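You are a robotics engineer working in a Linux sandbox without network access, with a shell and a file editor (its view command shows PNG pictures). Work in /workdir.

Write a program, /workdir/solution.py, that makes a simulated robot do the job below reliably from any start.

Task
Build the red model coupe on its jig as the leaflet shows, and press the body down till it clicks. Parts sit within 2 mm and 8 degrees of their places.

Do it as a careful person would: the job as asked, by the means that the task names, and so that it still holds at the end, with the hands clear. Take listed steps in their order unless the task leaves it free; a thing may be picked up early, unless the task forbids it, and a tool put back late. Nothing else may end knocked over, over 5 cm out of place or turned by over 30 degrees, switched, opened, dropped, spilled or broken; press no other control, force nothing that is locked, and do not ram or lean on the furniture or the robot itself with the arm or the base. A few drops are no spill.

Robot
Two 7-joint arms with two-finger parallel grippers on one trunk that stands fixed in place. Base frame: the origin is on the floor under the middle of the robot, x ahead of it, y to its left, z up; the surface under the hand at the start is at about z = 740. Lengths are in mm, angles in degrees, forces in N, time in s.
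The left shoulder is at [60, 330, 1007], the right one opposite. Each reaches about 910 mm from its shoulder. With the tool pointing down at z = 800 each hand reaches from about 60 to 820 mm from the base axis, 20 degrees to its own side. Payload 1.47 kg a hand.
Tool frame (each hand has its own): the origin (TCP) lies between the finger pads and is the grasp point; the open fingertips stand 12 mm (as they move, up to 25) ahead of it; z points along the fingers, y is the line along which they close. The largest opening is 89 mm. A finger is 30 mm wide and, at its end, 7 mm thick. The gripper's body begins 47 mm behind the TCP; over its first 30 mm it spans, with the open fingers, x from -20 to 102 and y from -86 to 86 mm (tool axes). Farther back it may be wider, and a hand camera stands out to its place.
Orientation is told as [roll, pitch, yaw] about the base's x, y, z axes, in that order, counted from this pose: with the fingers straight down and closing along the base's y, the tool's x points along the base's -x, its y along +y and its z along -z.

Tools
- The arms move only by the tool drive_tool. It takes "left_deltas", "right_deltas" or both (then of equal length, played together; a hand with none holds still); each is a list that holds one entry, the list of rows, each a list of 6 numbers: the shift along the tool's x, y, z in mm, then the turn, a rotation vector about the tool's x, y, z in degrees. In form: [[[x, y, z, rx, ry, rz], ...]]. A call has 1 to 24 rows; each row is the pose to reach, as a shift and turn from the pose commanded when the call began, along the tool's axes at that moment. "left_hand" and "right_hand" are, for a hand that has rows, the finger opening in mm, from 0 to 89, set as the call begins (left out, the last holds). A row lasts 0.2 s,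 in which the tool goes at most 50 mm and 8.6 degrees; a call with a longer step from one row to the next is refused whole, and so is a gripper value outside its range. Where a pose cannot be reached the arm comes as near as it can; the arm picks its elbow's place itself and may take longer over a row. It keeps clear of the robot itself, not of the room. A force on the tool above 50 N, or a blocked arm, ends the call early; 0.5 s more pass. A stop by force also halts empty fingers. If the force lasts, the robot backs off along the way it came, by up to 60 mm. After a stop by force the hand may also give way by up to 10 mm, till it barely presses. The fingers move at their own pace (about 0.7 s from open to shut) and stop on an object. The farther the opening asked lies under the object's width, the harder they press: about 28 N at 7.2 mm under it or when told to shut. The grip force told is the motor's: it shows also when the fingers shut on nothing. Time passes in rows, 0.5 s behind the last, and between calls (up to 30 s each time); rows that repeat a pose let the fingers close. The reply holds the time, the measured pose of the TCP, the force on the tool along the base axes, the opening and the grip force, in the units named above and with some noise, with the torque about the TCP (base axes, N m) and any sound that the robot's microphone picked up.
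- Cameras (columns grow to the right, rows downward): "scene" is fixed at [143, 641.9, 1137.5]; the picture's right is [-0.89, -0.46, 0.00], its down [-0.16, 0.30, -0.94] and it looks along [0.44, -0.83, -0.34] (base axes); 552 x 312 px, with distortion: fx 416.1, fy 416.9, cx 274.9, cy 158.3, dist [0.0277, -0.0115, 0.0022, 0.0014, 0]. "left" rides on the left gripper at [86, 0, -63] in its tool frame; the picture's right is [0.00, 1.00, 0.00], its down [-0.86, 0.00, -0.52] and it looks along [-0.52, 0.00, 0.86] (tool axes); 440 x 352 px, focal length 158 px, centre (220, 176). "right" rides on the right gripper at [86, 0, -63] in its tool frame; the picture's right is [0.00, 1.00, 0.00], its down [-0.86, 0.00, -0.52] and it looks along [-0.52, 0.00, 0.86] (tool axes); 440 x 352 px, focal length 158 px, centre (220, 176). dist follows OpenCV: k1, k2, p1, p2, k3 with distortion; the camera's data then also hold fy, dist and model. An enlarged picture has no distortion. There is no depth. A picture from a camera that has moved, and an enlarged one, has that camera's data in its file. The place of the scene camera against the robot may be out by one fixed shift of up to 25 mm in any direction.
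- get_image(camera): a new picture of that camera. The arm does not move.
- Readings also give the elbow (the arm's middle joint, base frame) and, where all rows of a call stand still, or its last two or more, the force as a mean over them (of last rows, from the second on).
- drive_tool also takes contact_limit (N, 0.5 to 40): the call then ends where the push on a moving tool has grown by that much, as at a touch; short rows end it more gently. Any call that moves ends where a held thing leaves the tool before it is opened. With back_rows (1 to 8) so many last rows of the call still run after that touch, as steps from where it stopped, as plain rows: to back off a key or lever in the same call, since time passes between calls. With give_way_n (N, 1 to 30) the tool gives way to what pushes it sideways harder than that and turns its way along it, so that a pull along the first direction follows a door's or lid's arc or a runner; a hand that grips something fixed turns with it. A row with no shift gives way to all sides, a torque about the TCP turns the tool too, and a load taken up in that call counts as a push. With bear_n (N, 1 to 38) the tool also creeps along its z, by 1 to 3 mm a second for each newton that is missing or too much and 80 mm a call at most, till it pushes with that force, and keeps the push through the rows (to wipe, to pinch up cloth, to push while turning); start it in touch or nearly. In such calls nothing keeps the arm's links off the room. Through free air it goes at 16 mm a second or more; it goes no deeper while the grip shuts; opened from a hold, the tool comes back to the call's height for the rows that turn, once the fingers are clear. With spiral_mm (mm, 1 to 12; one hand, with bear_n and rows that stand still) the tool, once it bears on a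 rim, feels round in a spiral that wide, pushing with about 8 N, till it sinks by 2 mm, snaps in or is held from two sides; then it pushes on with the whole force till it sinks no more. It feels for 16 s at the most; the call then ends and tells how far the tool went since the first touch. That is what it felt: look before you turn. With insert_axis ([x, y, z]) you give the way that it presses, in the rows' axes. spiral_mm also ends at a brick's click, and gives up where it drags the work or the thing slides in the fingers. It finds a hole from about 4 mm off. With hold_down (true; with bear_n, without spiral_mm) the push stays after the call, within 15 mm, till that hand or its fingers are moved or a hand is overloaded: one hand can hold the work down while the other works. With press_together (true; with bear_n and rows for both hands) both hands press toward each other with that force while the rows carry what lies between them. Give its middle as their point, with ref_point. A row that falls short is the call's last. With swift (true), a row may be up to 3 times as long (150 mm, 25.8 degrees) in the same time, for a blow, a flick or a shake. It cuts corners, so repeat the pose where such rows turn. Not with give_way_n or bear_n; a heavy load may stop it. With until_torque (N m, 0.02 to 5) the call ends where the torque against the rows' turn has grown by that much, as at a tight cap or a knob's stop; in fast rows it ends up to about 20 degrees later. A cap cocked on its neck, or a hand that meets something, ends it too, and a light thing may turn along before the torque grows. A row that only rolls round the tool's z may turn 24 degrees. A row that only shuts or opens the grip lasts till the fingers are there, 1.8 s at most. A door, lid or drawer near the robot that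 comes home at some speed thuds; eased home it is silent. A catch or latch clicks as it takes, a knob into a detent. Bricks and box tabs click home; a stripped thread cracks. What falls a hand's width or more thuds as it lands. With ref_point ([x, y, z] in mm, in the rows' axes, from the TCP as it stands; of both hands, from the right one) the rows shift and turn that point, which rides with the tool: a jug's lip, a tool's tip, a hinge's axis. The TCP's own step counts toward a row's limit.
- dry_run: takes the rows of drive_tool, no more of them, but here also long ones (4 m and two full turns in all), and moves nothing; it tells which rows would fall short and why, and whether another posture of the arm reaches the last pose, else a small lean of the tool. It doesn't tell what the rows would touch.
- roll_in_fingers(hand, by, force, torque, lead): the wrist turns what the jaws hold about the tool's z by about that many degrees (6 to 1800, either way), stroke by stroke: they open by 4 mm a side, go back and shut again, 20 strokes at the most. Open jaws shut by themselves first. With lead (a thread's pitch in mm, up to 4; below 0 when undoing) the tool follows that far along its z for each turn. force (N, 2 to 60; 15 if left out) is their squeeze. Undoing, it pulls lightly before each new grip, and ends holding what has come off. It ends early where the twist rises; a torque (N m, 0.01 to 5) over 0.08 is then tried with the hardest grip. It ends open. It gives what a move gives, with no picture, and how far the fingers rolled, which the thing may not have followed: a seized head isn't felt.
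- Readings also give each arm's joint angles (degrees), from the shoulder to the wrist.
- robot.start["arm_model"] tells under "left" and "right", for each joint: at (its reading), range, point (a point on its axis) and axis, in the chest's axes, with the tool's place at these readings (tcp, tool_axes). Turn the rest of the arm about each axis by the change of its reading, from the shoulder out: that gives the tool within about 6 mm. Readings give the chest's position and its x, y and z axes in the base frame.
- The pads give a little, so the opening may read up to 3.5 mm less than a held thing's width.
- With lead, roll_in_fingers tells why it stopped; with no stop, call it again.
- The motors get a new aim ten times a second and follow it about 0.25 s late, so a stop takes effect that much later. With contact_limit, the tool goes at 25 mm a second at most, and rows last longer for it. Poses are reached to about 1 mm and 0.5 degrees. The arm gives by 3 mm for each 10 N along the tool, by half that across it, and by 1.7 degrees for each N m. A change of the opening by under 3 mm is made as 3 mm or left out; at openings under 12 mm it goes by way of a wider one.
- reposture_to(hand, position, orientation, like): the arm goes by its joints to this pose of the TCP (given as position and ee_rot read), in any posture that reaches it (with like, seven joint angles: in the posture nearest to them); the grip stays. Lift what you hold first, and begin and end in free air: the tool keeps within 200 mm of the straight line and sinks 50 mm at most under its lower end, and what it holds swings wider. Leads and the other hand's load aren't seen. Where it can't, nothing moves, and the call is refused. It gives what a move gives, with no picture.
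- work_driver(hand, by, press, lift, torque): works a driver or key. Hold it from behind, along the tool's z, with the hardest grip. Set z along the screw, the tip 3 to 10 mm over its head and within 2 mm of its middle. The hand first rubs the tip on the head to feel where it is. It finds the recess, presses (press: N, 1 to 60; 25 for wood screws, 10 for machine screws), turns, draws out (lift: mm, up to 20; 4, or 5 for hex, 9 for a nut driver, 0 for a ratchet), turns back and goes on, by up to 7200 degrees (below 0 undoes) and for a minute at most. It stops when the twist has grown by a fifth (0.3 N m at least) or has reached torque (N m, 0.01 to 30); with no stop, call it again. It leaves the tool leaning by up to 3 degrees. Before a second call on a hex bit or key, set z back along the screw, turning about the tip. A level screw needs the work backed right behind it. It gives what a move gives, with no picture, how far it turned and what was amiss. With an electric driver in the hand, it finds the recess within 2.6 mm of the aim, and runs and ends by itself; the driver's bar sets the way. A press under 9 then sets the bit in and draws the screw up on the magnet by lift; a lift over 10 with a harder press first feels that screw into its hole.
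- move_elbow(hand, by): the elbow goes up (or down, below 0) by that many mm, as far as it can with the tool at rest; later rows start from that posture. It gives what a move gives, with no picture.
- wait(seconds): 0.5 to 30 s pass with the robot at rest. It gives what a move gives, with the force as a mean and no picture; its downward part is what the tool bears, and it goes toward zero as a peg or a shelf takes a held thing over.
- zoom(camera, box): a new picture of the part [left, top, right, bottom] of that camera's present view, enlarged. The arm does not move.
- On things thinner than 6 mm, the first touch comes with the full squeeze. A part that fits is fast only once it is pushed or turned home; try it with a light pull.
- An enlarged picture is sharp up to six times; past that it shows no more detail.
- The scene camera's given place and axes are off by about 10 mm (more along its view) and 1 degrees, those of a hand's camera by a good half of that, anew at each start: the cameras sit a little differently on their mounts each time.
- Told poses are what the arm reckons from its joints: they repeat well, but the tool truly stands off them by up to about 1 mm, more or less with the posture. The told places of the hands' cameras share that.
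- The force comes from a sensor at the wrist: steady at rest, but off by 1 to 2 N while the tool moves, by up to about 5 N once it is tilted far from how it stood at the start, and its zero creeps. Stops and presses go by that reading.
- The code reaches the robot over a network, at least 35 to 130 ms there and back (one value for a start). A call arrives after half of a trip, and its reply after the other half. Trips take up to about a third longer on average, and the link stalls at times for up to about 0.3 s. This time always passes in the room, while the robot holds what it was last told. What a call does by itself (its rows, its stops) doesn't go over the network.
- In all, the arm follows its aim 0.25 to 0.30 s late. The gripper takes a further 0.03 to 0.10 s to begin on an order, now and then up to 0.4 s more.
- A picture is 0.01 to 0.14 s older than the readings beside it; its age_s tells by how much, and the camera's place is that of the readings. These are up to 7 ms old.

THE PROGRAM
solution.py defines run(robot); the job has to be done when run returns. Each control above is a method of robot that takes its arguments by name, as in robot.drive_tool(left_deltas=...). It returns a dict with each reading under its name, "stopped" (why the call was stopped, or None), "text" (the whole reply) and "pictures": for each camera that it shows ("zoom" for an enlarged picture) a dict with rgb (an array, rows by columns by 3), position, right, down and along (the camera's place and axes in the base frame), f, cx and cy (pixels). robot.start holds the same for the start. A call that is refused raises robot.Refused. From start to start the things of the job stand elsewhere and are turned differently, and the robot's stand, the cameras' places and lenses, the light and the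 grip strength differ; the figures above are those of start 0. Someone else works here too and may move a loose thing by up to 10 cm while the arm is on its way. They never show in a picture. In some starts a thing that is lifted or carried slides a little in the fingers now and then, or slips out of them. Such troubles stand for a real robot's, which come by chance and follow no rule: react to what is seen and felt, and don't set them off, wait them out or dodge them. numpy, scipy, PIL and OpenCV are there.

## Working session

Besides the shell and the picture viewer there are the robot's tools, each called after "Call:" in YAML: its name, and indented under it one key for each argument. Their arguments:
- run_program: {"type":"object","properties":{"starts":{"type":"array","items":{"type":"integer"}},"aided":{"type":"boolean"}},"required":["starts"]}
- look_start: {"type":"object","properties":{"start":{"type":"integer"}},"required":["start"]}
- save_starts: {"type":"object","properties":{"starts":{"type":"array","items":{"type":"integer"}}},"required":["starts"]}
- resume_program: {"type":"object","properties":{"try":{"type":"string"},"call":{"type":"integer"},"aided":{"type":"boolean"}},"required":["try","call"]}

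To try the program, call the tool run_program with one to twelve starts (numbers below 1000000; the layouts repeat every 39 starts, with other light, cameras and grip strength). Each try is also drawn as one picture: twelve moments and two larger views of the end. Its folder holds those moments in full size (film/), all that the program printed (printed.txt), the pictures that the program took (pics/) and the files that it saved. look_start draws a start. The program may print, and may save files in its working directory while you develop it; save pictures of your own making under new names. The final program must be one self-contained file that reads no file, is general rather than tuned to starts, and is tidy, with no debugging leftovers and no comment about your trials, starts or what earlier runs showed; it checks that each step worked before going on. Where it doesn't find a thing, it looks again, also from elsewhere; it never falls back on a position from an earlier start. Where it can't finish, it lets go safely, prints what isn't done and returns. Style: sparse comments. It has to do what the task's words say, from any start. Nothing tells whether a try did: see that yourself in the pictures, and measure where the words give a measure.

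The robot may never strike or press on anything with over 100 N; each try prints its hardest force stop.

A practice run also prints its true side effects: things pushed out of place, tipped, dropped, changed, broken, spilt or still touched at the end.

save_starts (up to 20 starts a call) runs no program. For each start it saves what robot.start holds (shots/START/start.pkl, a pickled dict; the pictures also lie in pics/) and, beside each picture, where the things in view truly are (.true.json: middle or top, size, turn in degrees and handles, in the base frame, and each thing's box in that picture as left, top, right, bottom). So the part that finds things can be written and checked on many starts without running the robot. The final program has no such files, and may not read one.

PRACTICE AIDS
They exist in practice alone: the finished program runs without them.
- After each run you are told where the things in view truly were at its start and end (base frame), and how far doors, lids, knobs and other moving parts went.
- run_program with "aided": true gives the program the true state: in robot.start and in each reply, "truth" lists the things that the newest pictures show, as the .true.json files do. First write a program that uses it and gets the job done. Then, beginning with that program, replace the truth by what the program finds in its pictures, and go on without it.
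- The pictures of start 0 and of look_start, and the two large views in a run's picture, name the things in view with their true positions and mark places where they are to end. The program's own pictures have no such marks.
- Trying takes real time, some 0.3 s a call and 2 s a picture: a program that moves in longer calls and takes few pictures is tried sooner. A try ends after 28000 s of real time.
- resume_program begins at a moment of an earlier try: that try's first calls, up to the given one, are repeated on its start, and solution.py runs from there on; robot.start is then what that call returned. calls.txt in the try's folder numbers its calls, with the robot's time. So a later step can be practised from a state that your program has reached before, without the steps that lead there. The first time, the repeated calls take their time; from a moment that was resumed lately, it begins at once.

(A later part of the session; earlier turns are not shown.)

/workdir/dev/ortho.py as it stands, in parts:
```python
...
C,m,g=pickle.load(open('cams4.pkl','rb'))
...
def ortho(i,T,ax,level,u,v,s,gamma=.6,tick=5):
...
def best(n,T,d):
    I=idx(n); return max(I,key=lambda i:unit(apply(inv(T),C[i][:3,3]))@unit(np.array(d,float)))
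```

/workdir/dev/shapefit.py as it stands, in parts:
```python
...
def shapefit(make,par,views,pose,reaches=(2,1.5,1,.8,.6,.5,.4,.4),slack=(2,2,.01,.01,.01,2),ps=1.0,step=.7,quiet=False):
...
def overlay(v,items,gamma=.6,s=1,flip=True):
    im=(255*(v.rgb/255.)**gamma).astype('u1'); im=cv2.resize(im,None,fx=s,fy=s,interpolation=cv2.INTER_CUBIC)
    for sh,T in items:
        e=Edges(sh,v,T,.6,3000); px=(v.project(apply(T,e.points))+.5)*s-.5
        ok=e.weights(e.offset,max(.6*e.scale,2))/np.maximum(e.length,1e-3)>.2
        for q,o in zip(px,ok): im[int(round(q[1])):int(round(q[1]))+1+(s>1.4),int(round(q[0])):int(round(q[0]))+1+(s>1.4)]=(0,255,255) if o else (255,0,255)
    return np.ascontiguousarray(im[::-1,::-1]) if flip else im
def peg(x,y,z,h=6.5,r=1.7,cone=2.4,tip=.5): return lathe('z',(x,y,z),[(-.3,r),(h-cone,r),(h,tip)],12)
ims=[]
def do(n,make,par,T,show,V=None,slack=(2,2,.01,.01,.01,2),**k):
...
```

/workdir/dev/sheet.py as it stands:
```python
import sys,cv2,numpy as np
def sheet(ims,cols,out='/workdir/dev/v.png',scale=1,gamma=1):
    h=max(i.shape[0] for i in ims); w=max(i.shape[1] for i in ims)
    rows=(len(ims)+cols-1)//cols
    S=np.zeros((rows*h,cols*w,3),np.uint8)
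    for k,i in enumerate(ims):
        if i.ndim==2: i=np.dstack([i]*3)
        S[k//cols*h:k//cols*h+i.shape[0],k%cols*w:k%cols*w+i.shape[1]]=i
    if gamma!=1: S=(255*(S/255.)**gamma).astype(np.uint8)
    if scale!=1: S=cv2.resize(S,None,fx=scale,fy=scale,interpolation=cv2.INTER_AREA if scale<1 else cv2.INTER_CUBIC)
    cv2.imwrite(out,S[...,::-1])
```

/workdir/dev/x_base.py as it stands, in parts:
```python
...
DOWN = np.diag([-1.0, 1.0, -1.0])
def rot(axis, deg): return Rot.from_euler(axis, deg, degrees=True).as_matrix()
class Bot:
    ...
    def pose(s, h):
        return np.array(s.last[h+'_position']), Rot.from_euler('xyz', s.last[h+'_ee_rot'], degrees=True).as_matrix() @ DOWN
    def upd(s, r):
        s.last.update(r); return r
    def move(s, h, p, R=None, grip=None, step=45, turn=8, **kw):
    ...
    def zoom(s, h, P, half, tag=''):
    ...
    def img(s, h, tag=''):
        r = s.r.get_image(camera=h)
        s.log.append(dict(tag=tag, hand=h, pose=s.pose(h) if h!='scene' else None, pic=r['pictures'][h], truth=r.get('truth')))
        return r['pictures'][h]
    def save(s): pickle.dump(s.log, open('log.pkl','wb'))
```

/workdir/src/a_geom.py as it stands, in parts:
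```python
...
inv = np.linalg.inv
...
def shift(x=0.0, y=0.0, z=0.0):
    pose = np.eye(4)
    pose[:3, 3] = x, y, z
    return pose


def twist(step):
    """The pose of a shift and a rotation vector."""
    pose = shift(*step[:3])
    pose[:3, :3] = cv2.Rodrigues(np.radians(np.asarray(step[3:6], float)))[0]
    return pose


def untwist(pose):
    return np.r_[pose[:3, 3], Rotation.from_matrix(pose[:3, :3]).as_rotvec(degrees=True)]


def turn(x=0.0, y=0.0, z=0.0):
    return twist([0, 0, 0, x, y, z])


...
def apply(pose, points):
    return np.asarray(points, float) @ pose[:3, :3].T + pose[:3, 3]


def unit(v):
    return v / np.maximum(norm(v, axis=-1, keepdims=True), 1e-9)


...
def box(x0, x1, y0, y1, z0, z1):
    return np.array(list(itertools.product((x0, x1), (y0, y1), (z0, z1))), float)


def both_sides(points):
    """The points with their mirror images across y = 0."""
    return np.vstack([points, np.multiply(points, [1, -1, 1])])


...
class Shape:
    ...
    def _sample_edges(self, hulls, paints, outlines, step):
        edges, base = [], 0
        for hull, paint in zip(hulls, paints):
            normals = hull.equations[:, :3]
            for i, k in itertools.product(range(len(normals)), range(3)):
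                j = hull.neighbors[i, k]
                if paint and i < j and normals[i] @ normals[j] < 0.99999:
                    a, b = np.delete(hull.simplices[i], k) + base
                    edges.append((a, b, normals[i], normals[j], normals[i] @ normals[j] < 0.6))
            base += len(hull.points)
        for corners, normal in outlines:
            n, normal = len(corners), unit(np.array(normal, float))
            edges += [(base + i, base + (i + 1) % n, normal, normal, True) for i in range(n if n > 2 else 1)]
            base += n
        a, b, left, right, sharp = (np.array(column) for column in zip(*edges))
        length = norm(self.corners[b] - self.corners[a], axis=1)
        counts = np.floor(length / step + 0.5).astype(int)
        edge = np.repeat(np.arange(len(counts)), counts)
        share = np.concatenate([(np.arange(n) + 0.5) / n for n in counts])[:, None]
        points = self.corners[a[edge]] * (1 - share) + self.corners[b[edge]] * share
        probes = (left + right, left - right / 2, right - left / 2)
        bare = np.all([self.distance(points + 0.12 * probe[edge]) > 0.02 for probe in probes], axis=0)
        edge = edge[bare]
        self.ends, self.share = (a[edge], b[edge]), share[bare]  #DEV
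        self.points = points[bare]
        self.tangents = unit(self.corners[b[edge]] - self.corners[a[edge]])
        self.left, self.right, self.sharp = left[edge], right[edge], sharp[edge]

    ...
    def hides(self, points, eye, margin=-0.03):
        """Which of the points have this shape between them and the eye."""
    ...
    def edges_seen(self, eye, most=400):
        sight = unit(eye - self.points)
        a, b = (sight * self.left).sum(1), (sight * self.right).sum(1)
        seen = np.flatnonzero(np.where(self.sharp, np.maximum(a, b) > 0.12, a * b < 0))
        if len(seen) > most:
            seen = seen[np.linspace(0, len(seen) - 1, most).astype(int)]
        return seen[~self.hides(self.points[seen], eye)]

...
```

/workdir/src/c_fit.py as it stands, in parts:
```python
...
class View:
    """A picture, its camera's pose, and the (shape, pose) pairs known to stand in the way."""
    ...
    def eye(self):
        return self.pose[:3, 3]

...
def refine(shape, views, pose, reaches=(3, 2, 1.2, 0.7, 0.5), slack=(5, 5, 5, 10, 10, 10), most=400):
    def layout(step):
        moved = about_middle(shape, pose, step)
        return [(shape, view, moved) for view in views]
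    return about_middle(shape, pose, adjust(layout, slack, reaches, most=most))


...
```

View /workdir/dev/v.png

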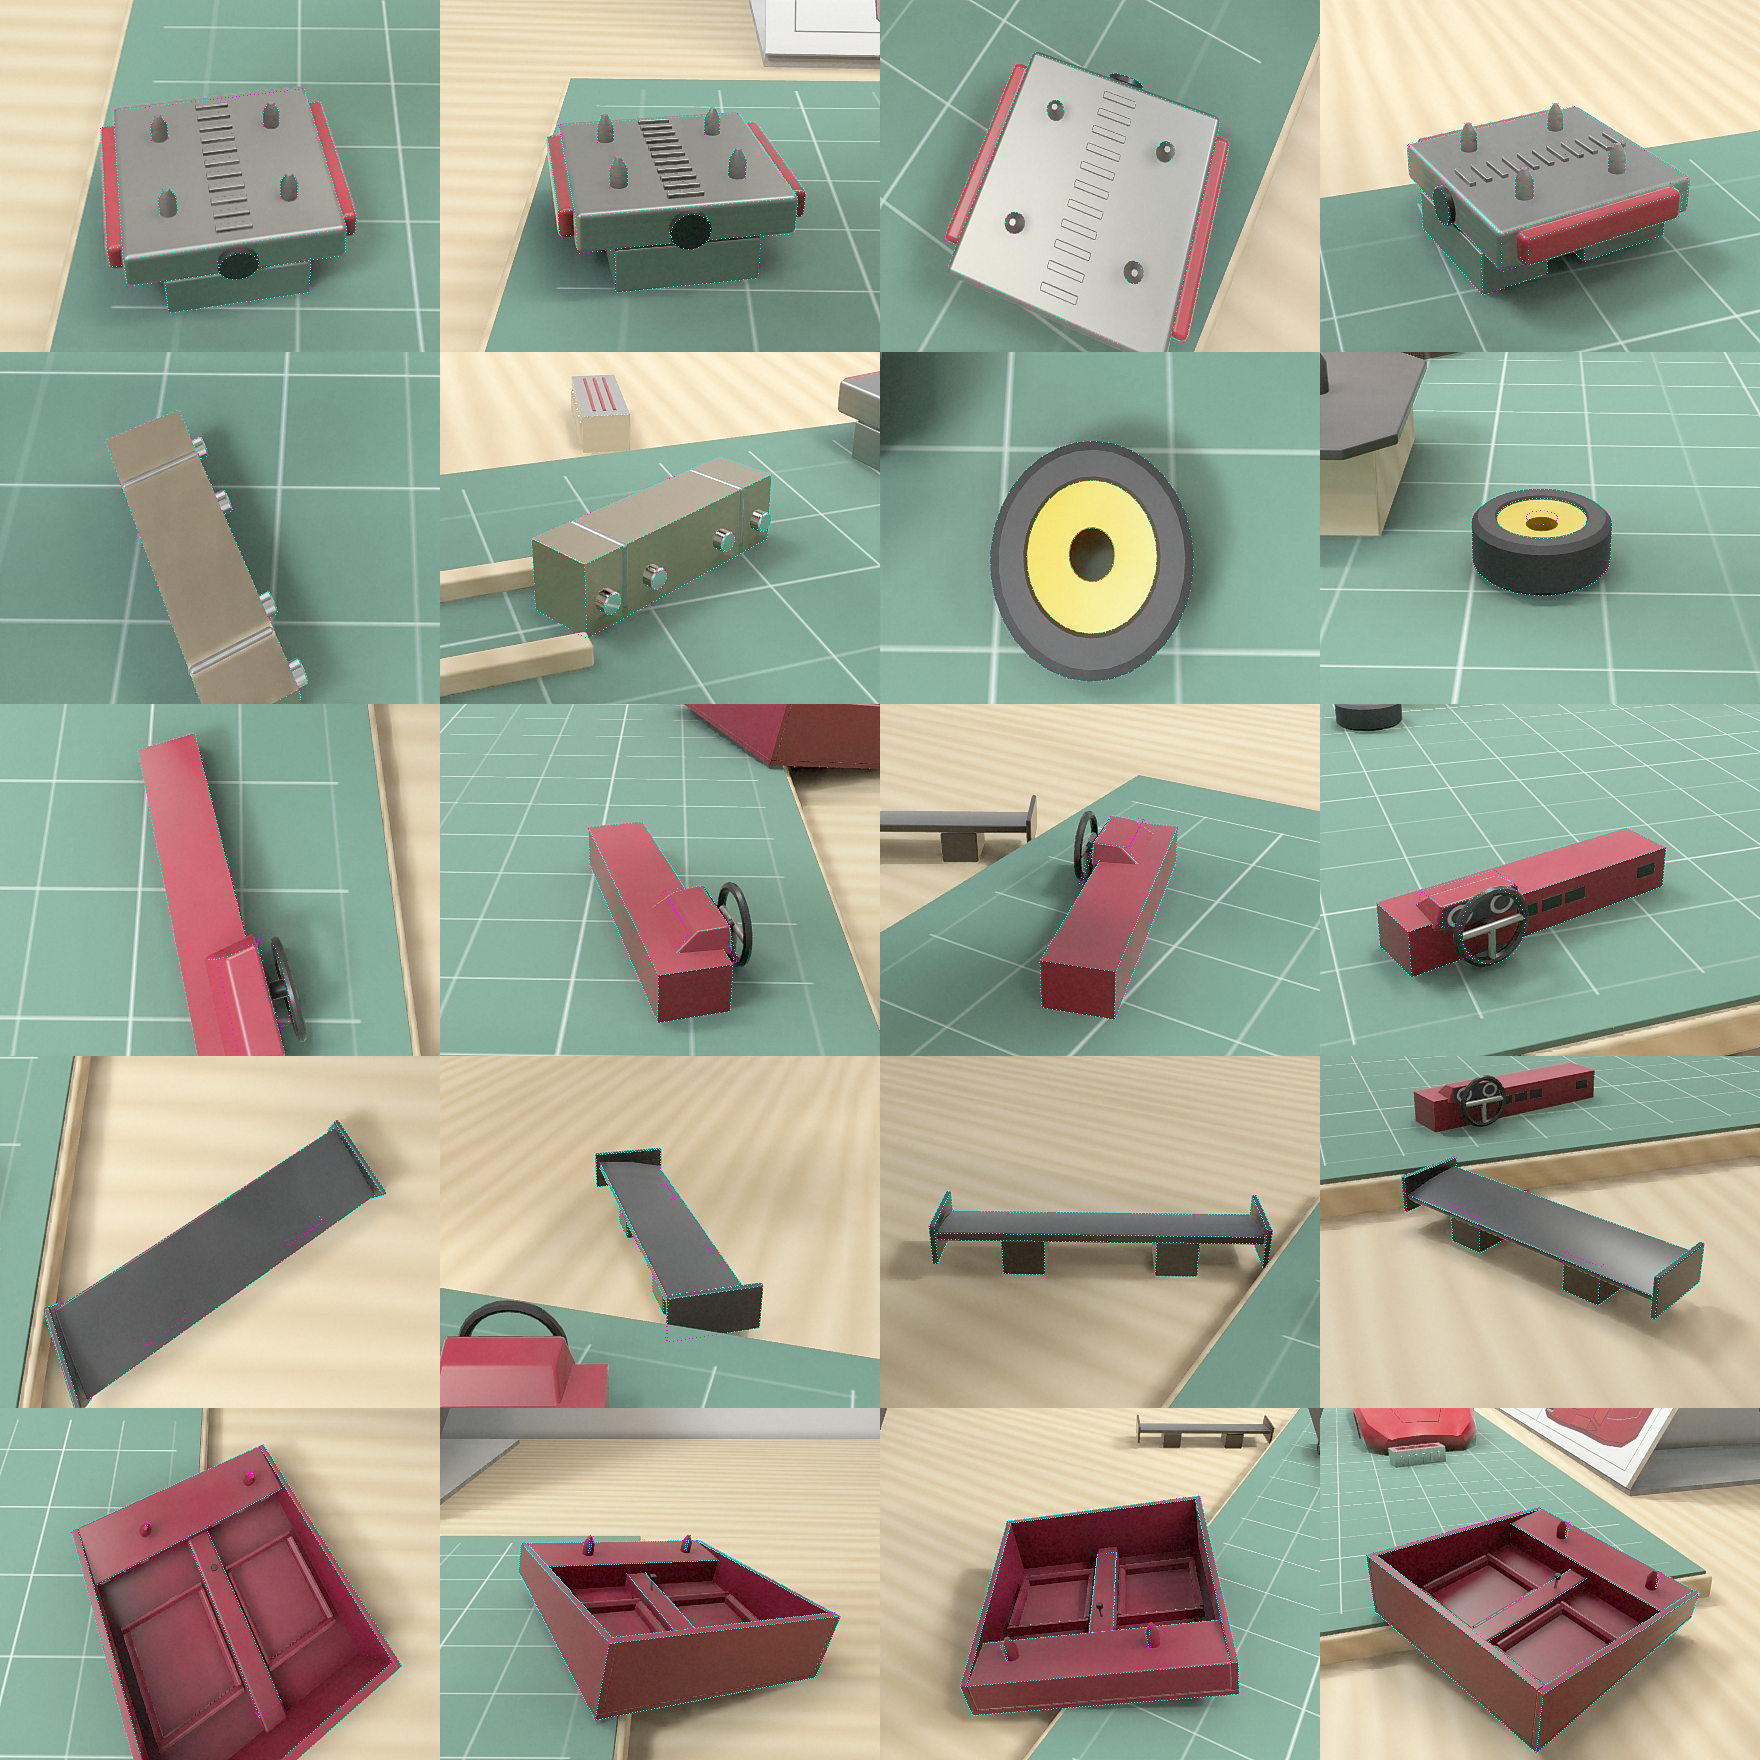

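```bash
cd /workdir/dev; python3 -c "
from ortho import *
T=np.load('tubT.npy')
a=ortho(best('tub',T,(0,0,1)),T,'xy',3,(-36,36),(-35,35),8,gamma=.5)
T=shift(490,-46,750)@turn(z=1)
b=ortho(129,T,'xz',9.5,(-19,19),(-4,36),14)
c=ortho(53,T,'yz',-13,(-15,15),(-4,36),14)
T=shift(692,-95,750)@turn(z=-90)
d=ortho([16],T,'xy',30,(-100,100),(-45,45),8)
e=ortho([27,28,29],T,'xz',-40,(-100,100),(-4,50),8)
top=np.hstack([a,b,c]); top=np.pad(top,((0,0),(0,1600-top.shape[1]),(0,0)))
sheet([np.vstack([top,d,e])],1)
print(apply(inv(T),C[16][:3,3]),apply(inv(T),C[28][:3,3]))
"
```

```text
[  2.26530958 -32.77121129 186.63404157] [-4.61206499e-03 -1.72000775e+02  1.19561409e+02]
```

View /workdir/dev/v.png

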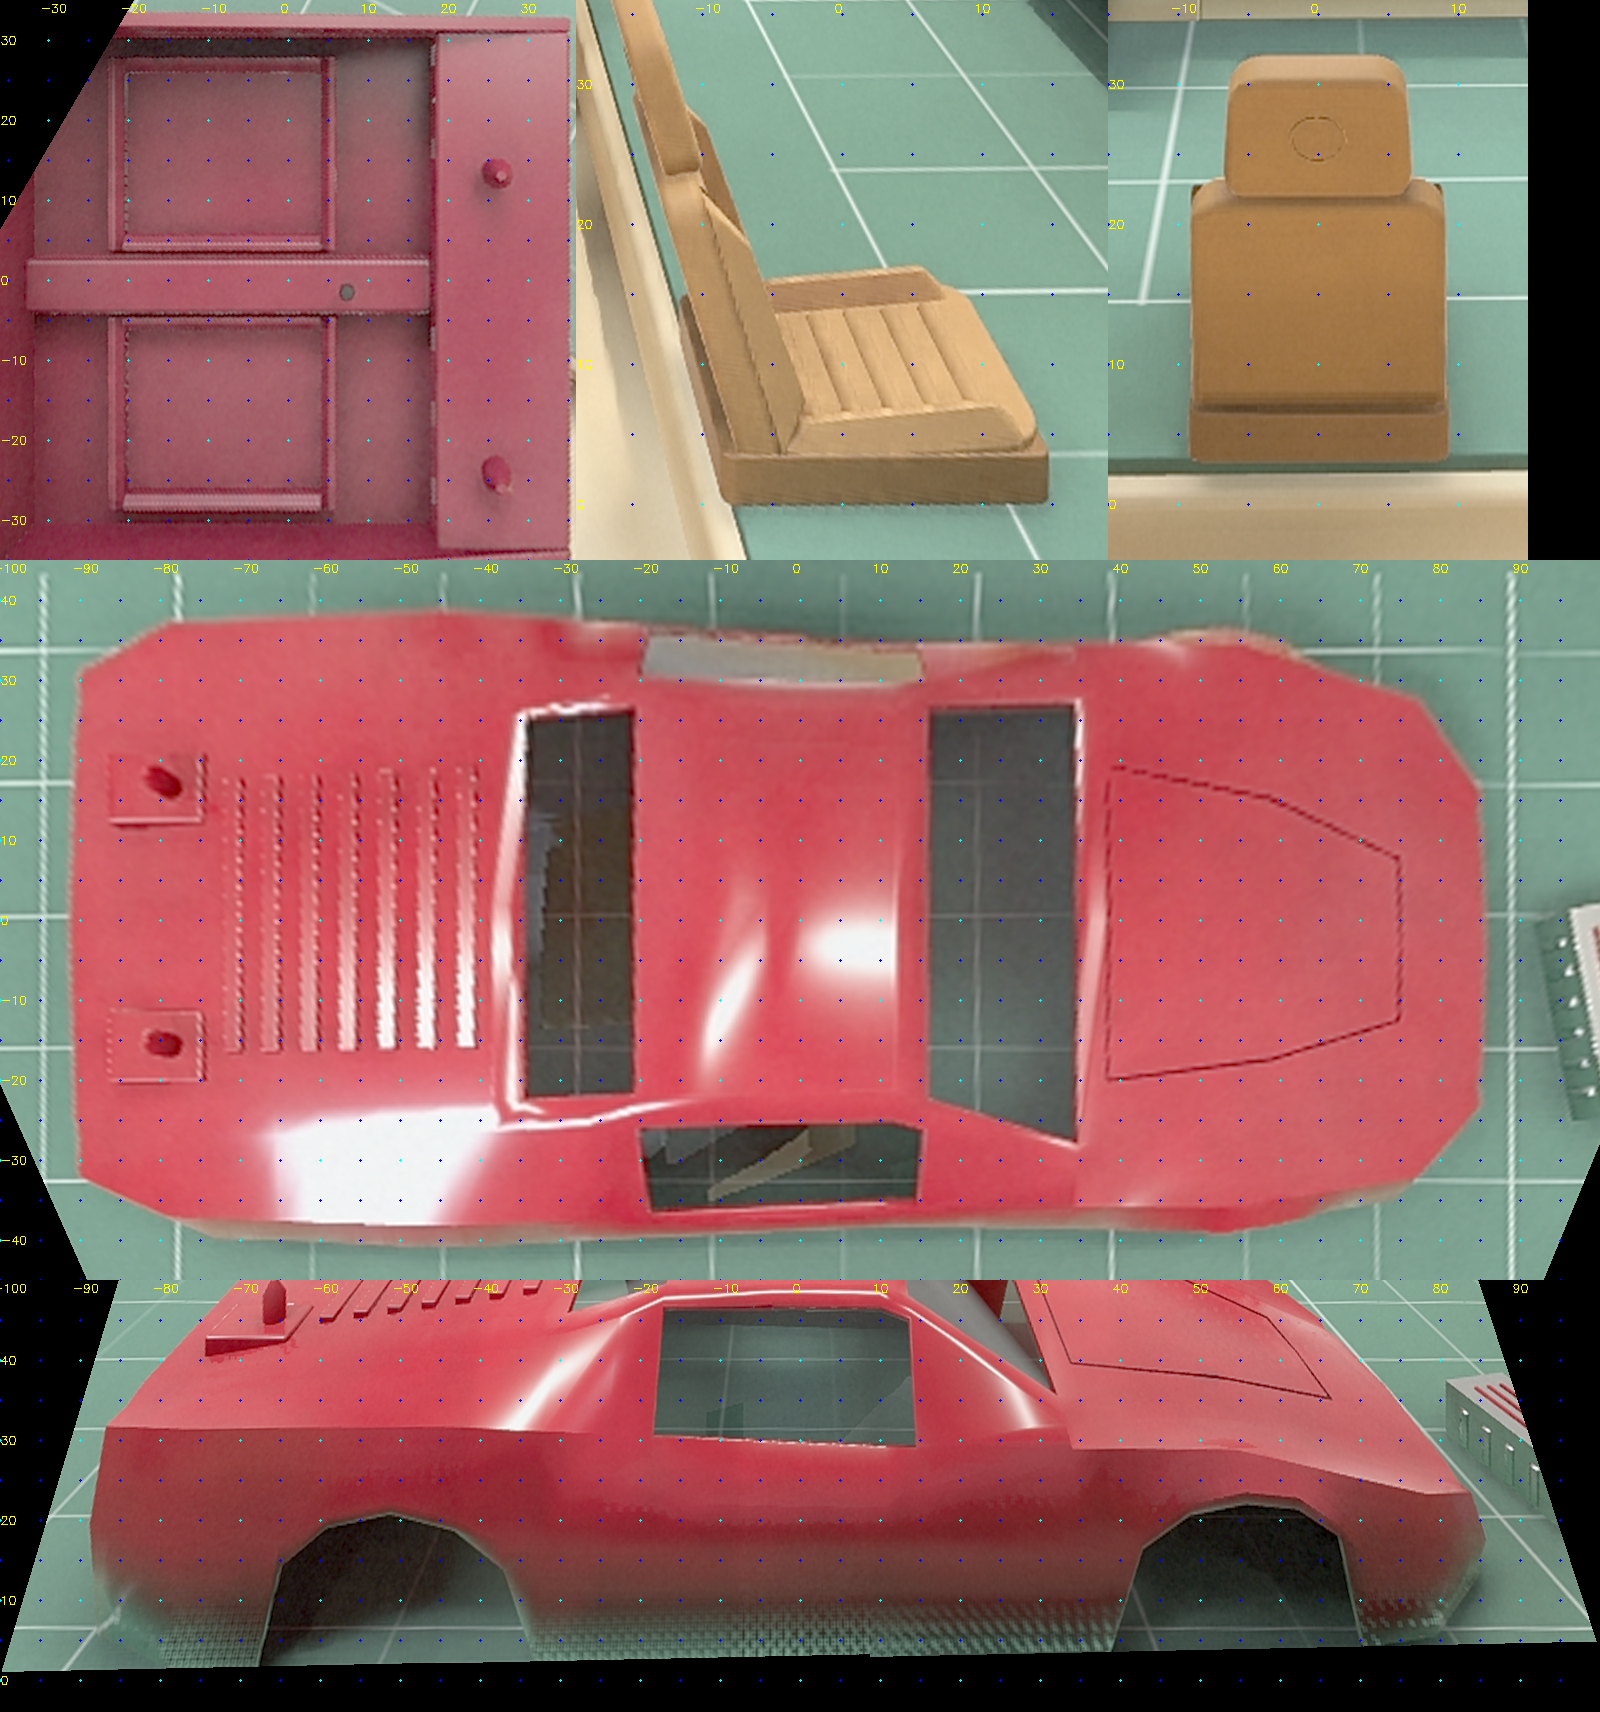

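```bash
cd /workdir; cat dev/x_base.py - > solution.py <<'EOF'
def run(robot):
    b=Bot(robot)
    def hold(h,g=None,n=3):
        a={h+'_deltas':[[[0]*6]*n]}
        if g is not None: a[h+'_hand']=g
        return b.upd(robot.drive_tool(**a))
    b.move('left',[400,300,950],DOWN)
    P=np.array([620,-270,830.])
    b.move('right',[400,-250,850],DOWN)
    for g in (89,75,60,45,30,15,8,0):
        r=hold('right',g,5); print(g,r['right_opening'],r['right_grip_force'],r['right_position'],r['right_ee_rot'],r['clock'])
        p,R=b.pose('right')
        b.img('right','full'); b.zoom('right',p+R@[0,0,5],max(g/2+12,30),'own'); b.log[-1]['open']=b.log[-2]['open']=r['right_opening']
    b.move('right',P,rot('z',-90)@DOWN)
    for y,g in ((-90,30),(-90,80),(-45,30),(0,30)):
        b.move('right',P,rot('z',y)@DOWN); r=hold('right',g,5)
        b.img('right','full')
        R=rot('z',-90)@rot('y',-50)@DOWN
        b.move('left',P+[0,260,10]-R@[86,0,-63],R); hold('left')
        b.img('left','full'); b.zoom('left',P+[0,0,60],130,'other');b.zoom('left',P,45,'other'); b.log[-1]['open']=r['right_opening']
    print(robot.dry_run(right_deltas=[[[0,0,-50,0,0,-100],[-400,0,0,0,0,0]]]))
    print(robot.dry_run(right_deltas=[[[0,0,-50,0,0,100]]]))
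    b.save()
EOF
```

```text
(no output)
```

Call:
run_program:
  starts: [0]

```text
start 0: the program ran to its end; ended at 48 s after 61 calls; force stops 0; side effects: none; picture: runs/005_start0/film.png
truly, at the start (base frame, mm): wheel set middle [518.0, 179.0, 763.0], turned -48.0 degrees; wheel set middle [577.0, 79.0, 763.0], turned -108.0 degrees; engine block middle [678.0, 172.0, 760.0], turned -169.0 degrees; intake plenum middle [621.0, 237.0, 744.0], turned 80.0 degrees; intake plenum middle [684.0, -211.0, 754.0], turned 11.0 degrees; rear silencer middle [605.0, 148.0, 756.0], turned 117.0 degrees; spare wheel middle [550.0, -210.0, 754.0], turned -80.0 degrees; cockpit tub middle [694.0, -398.0, 759.0], turned 27.0 degrees; tan bucket seat middle [490.0, -45.0, 766.0], turned 1.0 degrees; tan bucket seat middle [465.0, -113.0, 756.0], turned -170.0 degrees; cockpit dashboard middle [560.0, -354.0, 757.0], turned 106.0 degrees; rear wing middle [542.0, -424.0, 746.0], turned -150.0 degrees; coupe body middle [692.0, -95.0, 770.0], turned -90.0 degrees; black floor pan middle [580.0, -95.0, 769.0], turned -90.0 degrees; coupe project board middle [620.0, -95.0, 753.0], turned -90.0 degrees
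truly, at the end (base frame, mm): wheel set middle [577.0, 79.0, 763.0], turned -108.0 degrees; intake plenum middle [684.0, -211.0, 754.0], turned 11.0 degrees; spare wheel middle [550.0, -210.0, 754.0], turned -80.0 degrees; cockpit tub middle [694.0, -398.0, 759.0], turned 27.0 degrees; tan bucket seat middle [490.0, -45.0, 766.0], turned 1.0 degrees; tan bucket seat middle [465.0, -113.0, 756.0], turned -170.0 degrees; cockpit dashboard middle [560.0, -354.0, 757.0], turned 106.0 degrees; rear wing middle [542.0, -424.0, 746.0], turned -150.0 degrees; coupe body middle [692.0, -95.0, 770.0], turned -90.0 degrees; black floor pan middle [580.0, -95.0, 769.0], turned -90.0 degrees; coupe project board middle [620.0, -95.0, 753.0], turned -90.0 degrees; coupe leaflet middle [886.0, -70.0, 873.0], turned -91.0 degrees
89 88.9 0.0 [399.7, -251.4, 850.1] [0.1, 0.0, 0.0] 5.1
75 74.9 0.1 [399.7, -251.4, 850.1] [0.1, 0.0, 0.0] 7.1
60 60.1 0.1 [399.7, -251.4, 850.1] [0.1, 0.0, 0.0] 9.2
45 44.9 0.1 [399.7, -251.4, 850.1] [0.1, 0.0, 0.0] 11.2
30 30.0 0.1 [399.7, -251.4, 850.1] [0.1, 0.0, 0.0] 13.2
15 14.8 0.1 [399.7, -251.4, 850.1] [0.1, 0.0, 0.0] 15.3
8 8.2 0.2 [399.7, -251.4, 850.1] [0.1, 0.0, 0.0] 17.3
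0 0.0 22.1 [399.7, -251.4, 850.1] [0.1, 0.0, 0.0] 19.3
{'stopped': None, 'text': 'right hand would fall short: row 1, 2 (row 1: joint 7 at its end (1 is at the shoulder); short by 29.0 mm and 57.0 degrees; no clear posture reaches the last pose from here)', 'right hand would fall short': 'row 1, 2 (row 1: joint 7 at its end (1 is at the shoulder); short by 29.0 mm and 57.0 degrees; no clear posture reaches the last pose from here)', 'pictures': {}}
{'stopped': None, 'text': 'every row is in reach', 'every row is in reach': '', 'pictures': {}}
```

```bash
cd /workdir/dev; python3 -c "
import pickle;from sheet import *
L=pickle.load(open('../runs/005_start0/log.pkl','rb'))
def lab(i):
    im=np.ascontiguousarray(L[i]['pic']['rgb'][::-1,::-1]); cv2.putText(im,str(i),(5,20),0,.6,(255,255,0),2); return im
sheet([lab(i) for i in (0,1,8,9,15,18,19,22,23,27,30,31)],4,gamma=.55)
"
```

```text
(no output)
```

View /workdir/dev/v.png

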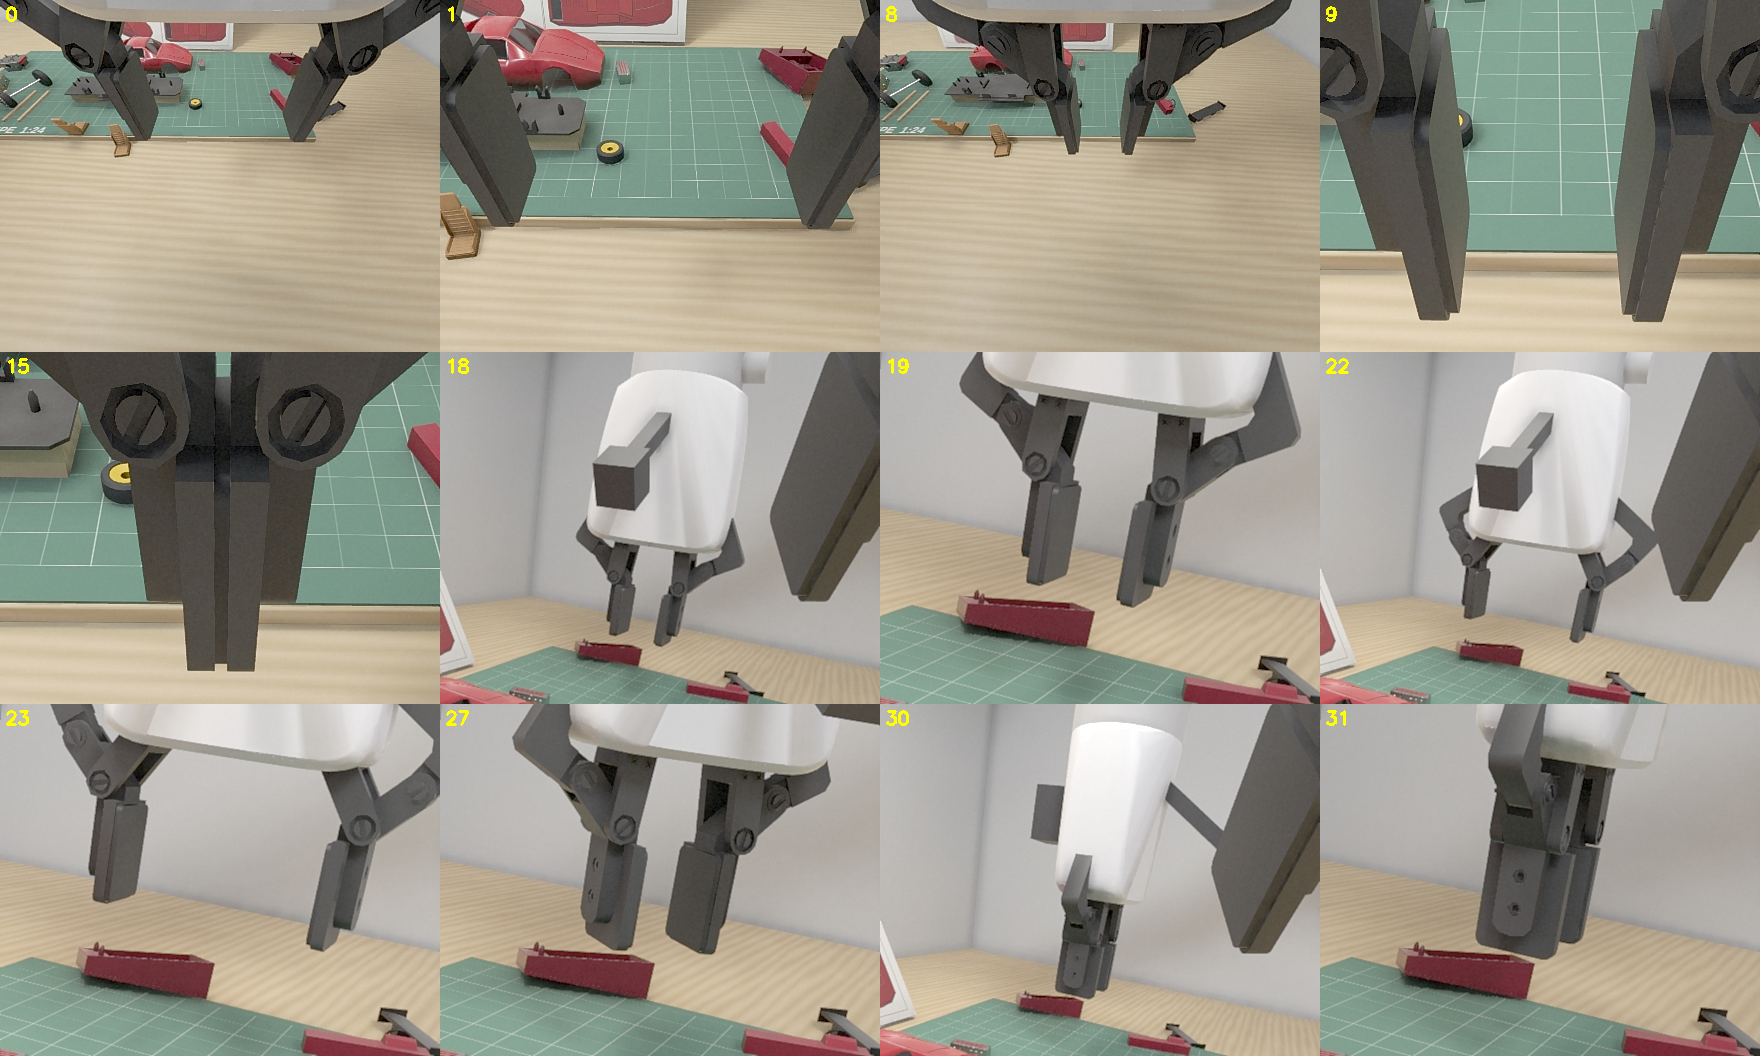

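```bash
cd /workdir/dev; python3 - <<'EOF'
p='/workdir/src/a_geom.py'; s=open(p).read()
s=s.replace("""        edge = edge[bare]
""","""        drawn = a[edge] >= sum(map(len, self.solids))
        bare |= drawn
        edge = edge[bare]
""")
s=s.replace("""        self.tangents = unit(""","""        self.lifted = self.points + 1.5 * left[edge] * drawn[bare, None]
        self.tangents = unit(""")
s=s.replace("return seen[~self.hides(self.points[seen], eye)]","return seen[~self.hides(self.lifted[seen], eye)]")
open(p,'w').write(s)
EOF
cat > m3.py <<'EOF'
from shapefit import *
R=(1.2,1,.8,.6,.5,.4,.4)
L5=pickle.load(open('../runs/005_start0/log.pkl','rb'))
def tool(l): T=shift(*l['pose'][0]); T[:3,:3]=l['pose'][1]; return T
print('nominal',[untwist(inv(tool(L5[i]))@View(L5[i]['pic'],np.eye(4)).told).round(2) for i in (2,17)], (inv(tool(L5[2]))@View(L5[2]['pic'],np.eye(4)).told).round(4))
def tip(w): return 12+np.sqrt(55**2-(35.465-(88.9-w)/2)**2)-42.04
V=[]
for i in range(1,16,2):
    for s in(1,-1):
        l=L5[i]; v=View(l['pic'],twist(m)); F=tool(l)@turn(z=90-90*s)@shift(0,l['open']/2,tip(l['open'])); v.pose=inv(F)@v.pose; v.id=i*s; V.append(v)
def plate(w,r,y0,y1,z0,z1): return [(s*(w-r+r*np.cos(a)),y,z) for s in(1,-1) for a in np.radians([0,30,60,90]) for y in(y0,y1) for z in(z1-r+r*np.sin(a),z0+r-r*np.sin(a))]
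def finger(p): return [(plate(p.w,p.r,p.y1,p.y2,p.z0,p.z1),'k'),(plate(p.pw,p.pr,p.y0,p.y1+.2,p.pz0,p.pz1),'k'),(plate(p.rw,5,p.y2-.2,p.y3,-55,p.rz),'k')]
sh,T=shapefit(finger,dict(w=16,r=3,y0=0,y1=1.3,y2=6,z0=-42,z1=0,pw=15,pr=2,pz0=-41,pz1=-1,rw=7.5,y3=14,rz=-7),V,np.eye(4),slack=[.001]*6)
ims.extend(overlay(v,[(sh,T)]) for v in V if v.id in(1,-9))
for v in V[::3]: print(v.id,refine(sh,[v],T,(1,.6,.4),(1,1,1,.001,.001,.001))[:3,3].round(2))
def wing(p): return [([(x,y,z) for x,z in((p.x0,p.z0),(p.x0,p.z0-p.t0),(p.x1,p.z1),(p.x1,p.z1-p.t1),(0,p.zm)) for y in(-33.2,33.2)],'k')]+[([(x,s*y,z) for y in(p.y0,p.y1) for x,z in((p.e0,p.ez0),(p.e0,p.ez1),(p.e1,p.ez2),(p.e1,p.ez3))],'k') for s in(1,-1)]+[(box(-p.fl,p.fl,s*p.f0,s*p.f1,0,7.5),'k') for s in(1,-1)]
do('wing',wing,dict(x0=-8,x1=7.3,z0=10.7,z1=8.3,zm=9.8,t0=1.5,t1=1,e0=-8.8,e1=7.8,y0=33,y1=34,ez0=4,ez1=12.7,ez2=6,ez3=12,fl=5.5,f0=11.6,f1=20.3),shift(541.2,-426,740)@turn(z=-150),(137,329),reaches=R)
def seat(p):
    base=(box(-p.l,p.l,-p.w,p.w,0,p.h),'t')
    cush=(both_sides([(-9,p.cw,3),(p.cx,p.cw,3),(p.cx1,p.cw,p.ch),(-9,p.cw,p.ch)]),'t')
    back=(both_sides([(p.b0,p.bw,3.4),(p.b1,p.bw,3.4),(p.b2,p.bw,p.bz2),(p.b3,p.bw,p.bz3)]),'t')
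    head=(both_sides([(p.h0,p.hw,p.hz0),(p.h1,p.hw,p.hz1),(p.h2,p.hw,p.hz2),(p.h3,p.hw,p.hz3),(p.h2-.4,p.hw2,p.hz2+p.hc),(p.h3-.4,p.hw2,p.hz3+p.hc)]),'t')
    return [base,cush,back,head]
do('seat',seat,dict(l=12,w=9.5,h=3.6,cw=9,cx=11.5,cx1=10,ch=6,b0=-11.5,b1=-6.5,b2=-15.5,bz2=21,b3=-11,bz3=22,bw=9.2,h0=-15.5,hz0=21,h1=-12.8,hz1=22,h2=-17.6,hz2=29.5,h3=-15,hz3=30.2,hw=6.5,hw2=5,hc=1.6),shift(490,-46,750)@turn(z=1)@shift(3),(49,53,191,321),reaches=R)
ST=[(-93,32,33,16,30,27,29),(-79,36,39,16,35,28.5,31),(-45,38,41,17,36,29.5,33),(-20,38,39,15,35,28,29),(15,37,38,14,34,26,27),(37,37,38.5,14,33,25,26.5),(57,37,40,17,33,24,24.5),(82,30,32,10,28,16,18),(92.5,19,21,7,19,12,13)]
par={}
for i,s in enumerate(ST): par.update({f'{k}{i}':v for k,v in zip(('x','b','w','wz','s','sz','t'),s)})
CAB=[(-40,30,30),(-20,24,38.5),(13,23,39),(37,29,26)]
OUT={'rw':[(-35,24,33),(-20.5,23,38.5)],'fw':[(15.5,23,38),(35.5,27.5,26.5)],'hood':[(39.5,20,26),(61,17,23.5),(79.5,10.5,18.5)],'sw':[(-19,35.5,27.5),(-19,27,37.5),(11,26.5,38),(15,27,36.5),(15,35,26)],'lamp':[(-93.2,14,20),(-93.2,28,20),(-93.2,28,24),(-93.2,14,24)],'cab':CAB}
for n,P in OUT.items():
    for i,q in enumerate(P): par.update({f'{n}{i}{k}':v for k,v in zip('xyz',q)})
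par.update(p0=-85,p1=-74,pw0=11.7,pw1=20.3,pz=32.5,px=-78,py=16,ph=5.5,roof=41)
def body(p):
    sec=[both_sides([(p[f'x{i}'],p[f'b{i}'],0),(p[f'x{i}'],p[f'w{i}'],p[f'wz{i}']),(p[f'x{i}'],p[f's{i}'],p[f'sz{i}']),(p[f'x{i}'],8,p[f't{i}'])]) for i in range(len(ST))]
    g=lambda n:np.array([[p[f'{n}{i}{k}'] for k in 'xyz'] for i in range(len(OUT[n]))])
    S=[(np.vstack([a,b]),'r') for a,b in zip(sec,sec[1:])]
    S.append((both_sides(np.vstack([g('cab'),[(-20,35,27),(15,34,25),(-40,30,25),(37,29,22),(-15,8,p.roof),(11,8,p.roof)]])),'r'))
    for s in(1,-1): S+=[(box(p.p0,p.p1,s*p.pw0,s*p.pw1,27,p.pz),'r'),(peg(p.px,s*p.py,p.pz,p.ph,1.5),'r')]
    mir=lambda P:np.vstack([P,(P*[1,-1,1])[::-1]])
    O=[(mir(g('rw')),(-.35,0,1)),(mir(g('fw')),(.55,0,1)),(mir(g('hood')),(.2,0,1))]
    for s in(1,-1): O+=[(g('sw')*[1,s,1],(0,s,.8)),(g('lamp')*[1,s,1],(-1,0,0))]
    return S,O
do('body',body,par,shift(692,-96,750)@turn(z=-90),(16,21,26,29,110,113,166,302),step=1.2)
sheet(ims,4)
EOF
time python3 m3.py
```

```text
nominal [array([ 85.7 ,  -0.99, -62.9 , -24.35, -24.36,  87.63]), array([ 86.27,   0.1 , -62.96, -24.34, -24.33,  87.59])] [[-8.00000e-04 -8.56500e-01 -5.16200e-01  8.57000e+01]
 [ 1.00000e+00 -8.00000e-04 -4.00000e-04 -9.90200e-01]
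 [-1.00000e-04 -5.16200e-01  8.56500e-01 -6.29018e+01]
 [ 0.00000e+00  0.00000e+00  0.00000e+00  1.00000e+00]]
w=15.63, r=3.97, y0=0.01, y1=-0.07, y2=6.07, z0=-43.36, z1=1.01, pw=17.55, pr=1.51, pz0=-40.29, pz1=1.08, rw=7.69, y3=13.00, rz=-7.50
  pose [-0. -0.  0.] [0. 0. 0.] support 0.31
1 [-0.58  0.29  0.27]
-3 [0.31 0.63 0.19]
7 [ 1.05 -0.46 -0.52]
-9 [0.4  0.34 0.53]
13 [-3.68  0.89  3.5 ]
-15 [ 0.2  -0.1   0.54]
wing
x0=-7.92, x1=7.32, z0=10.68, z1=8.25, zm=9.80, t0=1.51, t1=0.78, e0=-8.80, e1=7.81, y0=33.09, y1=34.08, ez0=4.08, ez1=12.73, ez2=4.17, ez3=12.69, fl=5.73, f0=11.63, f1=20.32
  pose [ 541.16 -425.94  740.03] [ 1.0000e-02 -0.0000e+00 -1.4995e+02] support 0.8
seat
l=11.70, w=9.67, h=3.36, cw=8.65, cx=10.68, cx1=11.37, ch=5.74, b0=-10.74, b1=-4.46, b2=-15.89, bz2=21.12, b3=-11.29, bz3=22.07, bw=9.03, h0=-15.42, hz0=21.60, h1=-12.57, hz1=21.99, h2=-17.69, hz2=29.37, h3=-14.98, hz3=29.98, hw=6.35, hw2=4.59, hc=1.70
  pose [493.18 -45.97 750.02] [-0.   -0.    0.79] support 0.61
body
x0=-92.43, b0=32.19, w0=35.31, wz0=14.98, s0=32.20, sz0=26.10, t0=27.83, x1=-79.09, b1=34.88, w1=40.60, wz1=16.83, s1=37.33, sz1=29.35, t1=31.00, x2=-43.99, b2=40.08, w2=41.70, wz2=16.45, s2=38.41, sz2=30.15, t2=33.00, x3=-19.86, b3=38.88, w3=40.39, wz3=14.90, s3=37.12, sz3=29.04, t3=29.00, x4=10.87, b4=37.48, w4=38.82, wz4=9.77, s4=35.04, sz4=25.96, t4=27.00, x5=36.48, b5=37.80, w5=39.36, wz5=15.94, s5=33.07, sz5=27.33, t5=26.50, x6=57.94, b6=37.82, w6=39.66, wz6=22.29, s6=33.00, sz6=24.00, t6=24.50, x7=83.71, b7=31.19, w7=33.14, wz7=9.72, s7=31.83, sz7=17.26, t7=18.00, x8=95.57, b8=18.82, w8=21.00, wz8=7.00, s8=22.07, sz8=9.74, t8=11.12, rw0x=-34.96, rw0y=22.95, rw0z=34.26, rw1x=-19.24, rw1y=22.48, rw1z=40.37, fw0x=15.32, fw0y=22.93, fw0z=38.69, fw1x=34.98, fw1y=27.86, fw1z=28.04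, hood0x=38.75, hood0y=19.75, hood0z=27.38, hood1x=61.09, hood1y=16.64, hood1z=23.40, hood2x=79.19, hood2y=11.18, hood2z=17.04, sw0x=-18.91, sw0y=36.63, sw0z=28.50, sw1x=-18.87, sw1y=26.61, sw1z=39.14, sw2x=10.95, sw2y=25.88, sw2z=38.57, sw3x=14.72, sw3y=26.82, sw3z=37.49, sw4x=14.87, sw4y=34.95, sw4z=25.75, lamp0x=-93.14, lamp0y=14.18, lamp0z=18.79, lamp1x=-93.20, lamp1y=29.23, lamp1z=18.88, lamp2x=-93.96, lamp2y=28.59, lamp2z=25.11, lamp3x=-92.39, lamp3y=13.92, lamp3z=23.15, cab0x=-40.09, cab0y=29.13, cab0z=29.88, cab1x=-17.41, cab1y=25.32, cab1z=39.19, cab2x=12.57, cab2y=23.79, cab2z=39.12, cab3x=35.01, cab3y=27.55, cab3z=28.13, p0=-85.87, p1=-74.29, pw0=11.65, pw1=20.35, pz=31.03, px=-77.96, py=15.99, ph=6.13, roof=40.58
  pose [692.2  -95.01 750.02] [-0.000e+00 -1.000e-02 -8.999e+01] support 0.66
real	0m25.267s
user	0m44.716s
sys	0m0.805s
```

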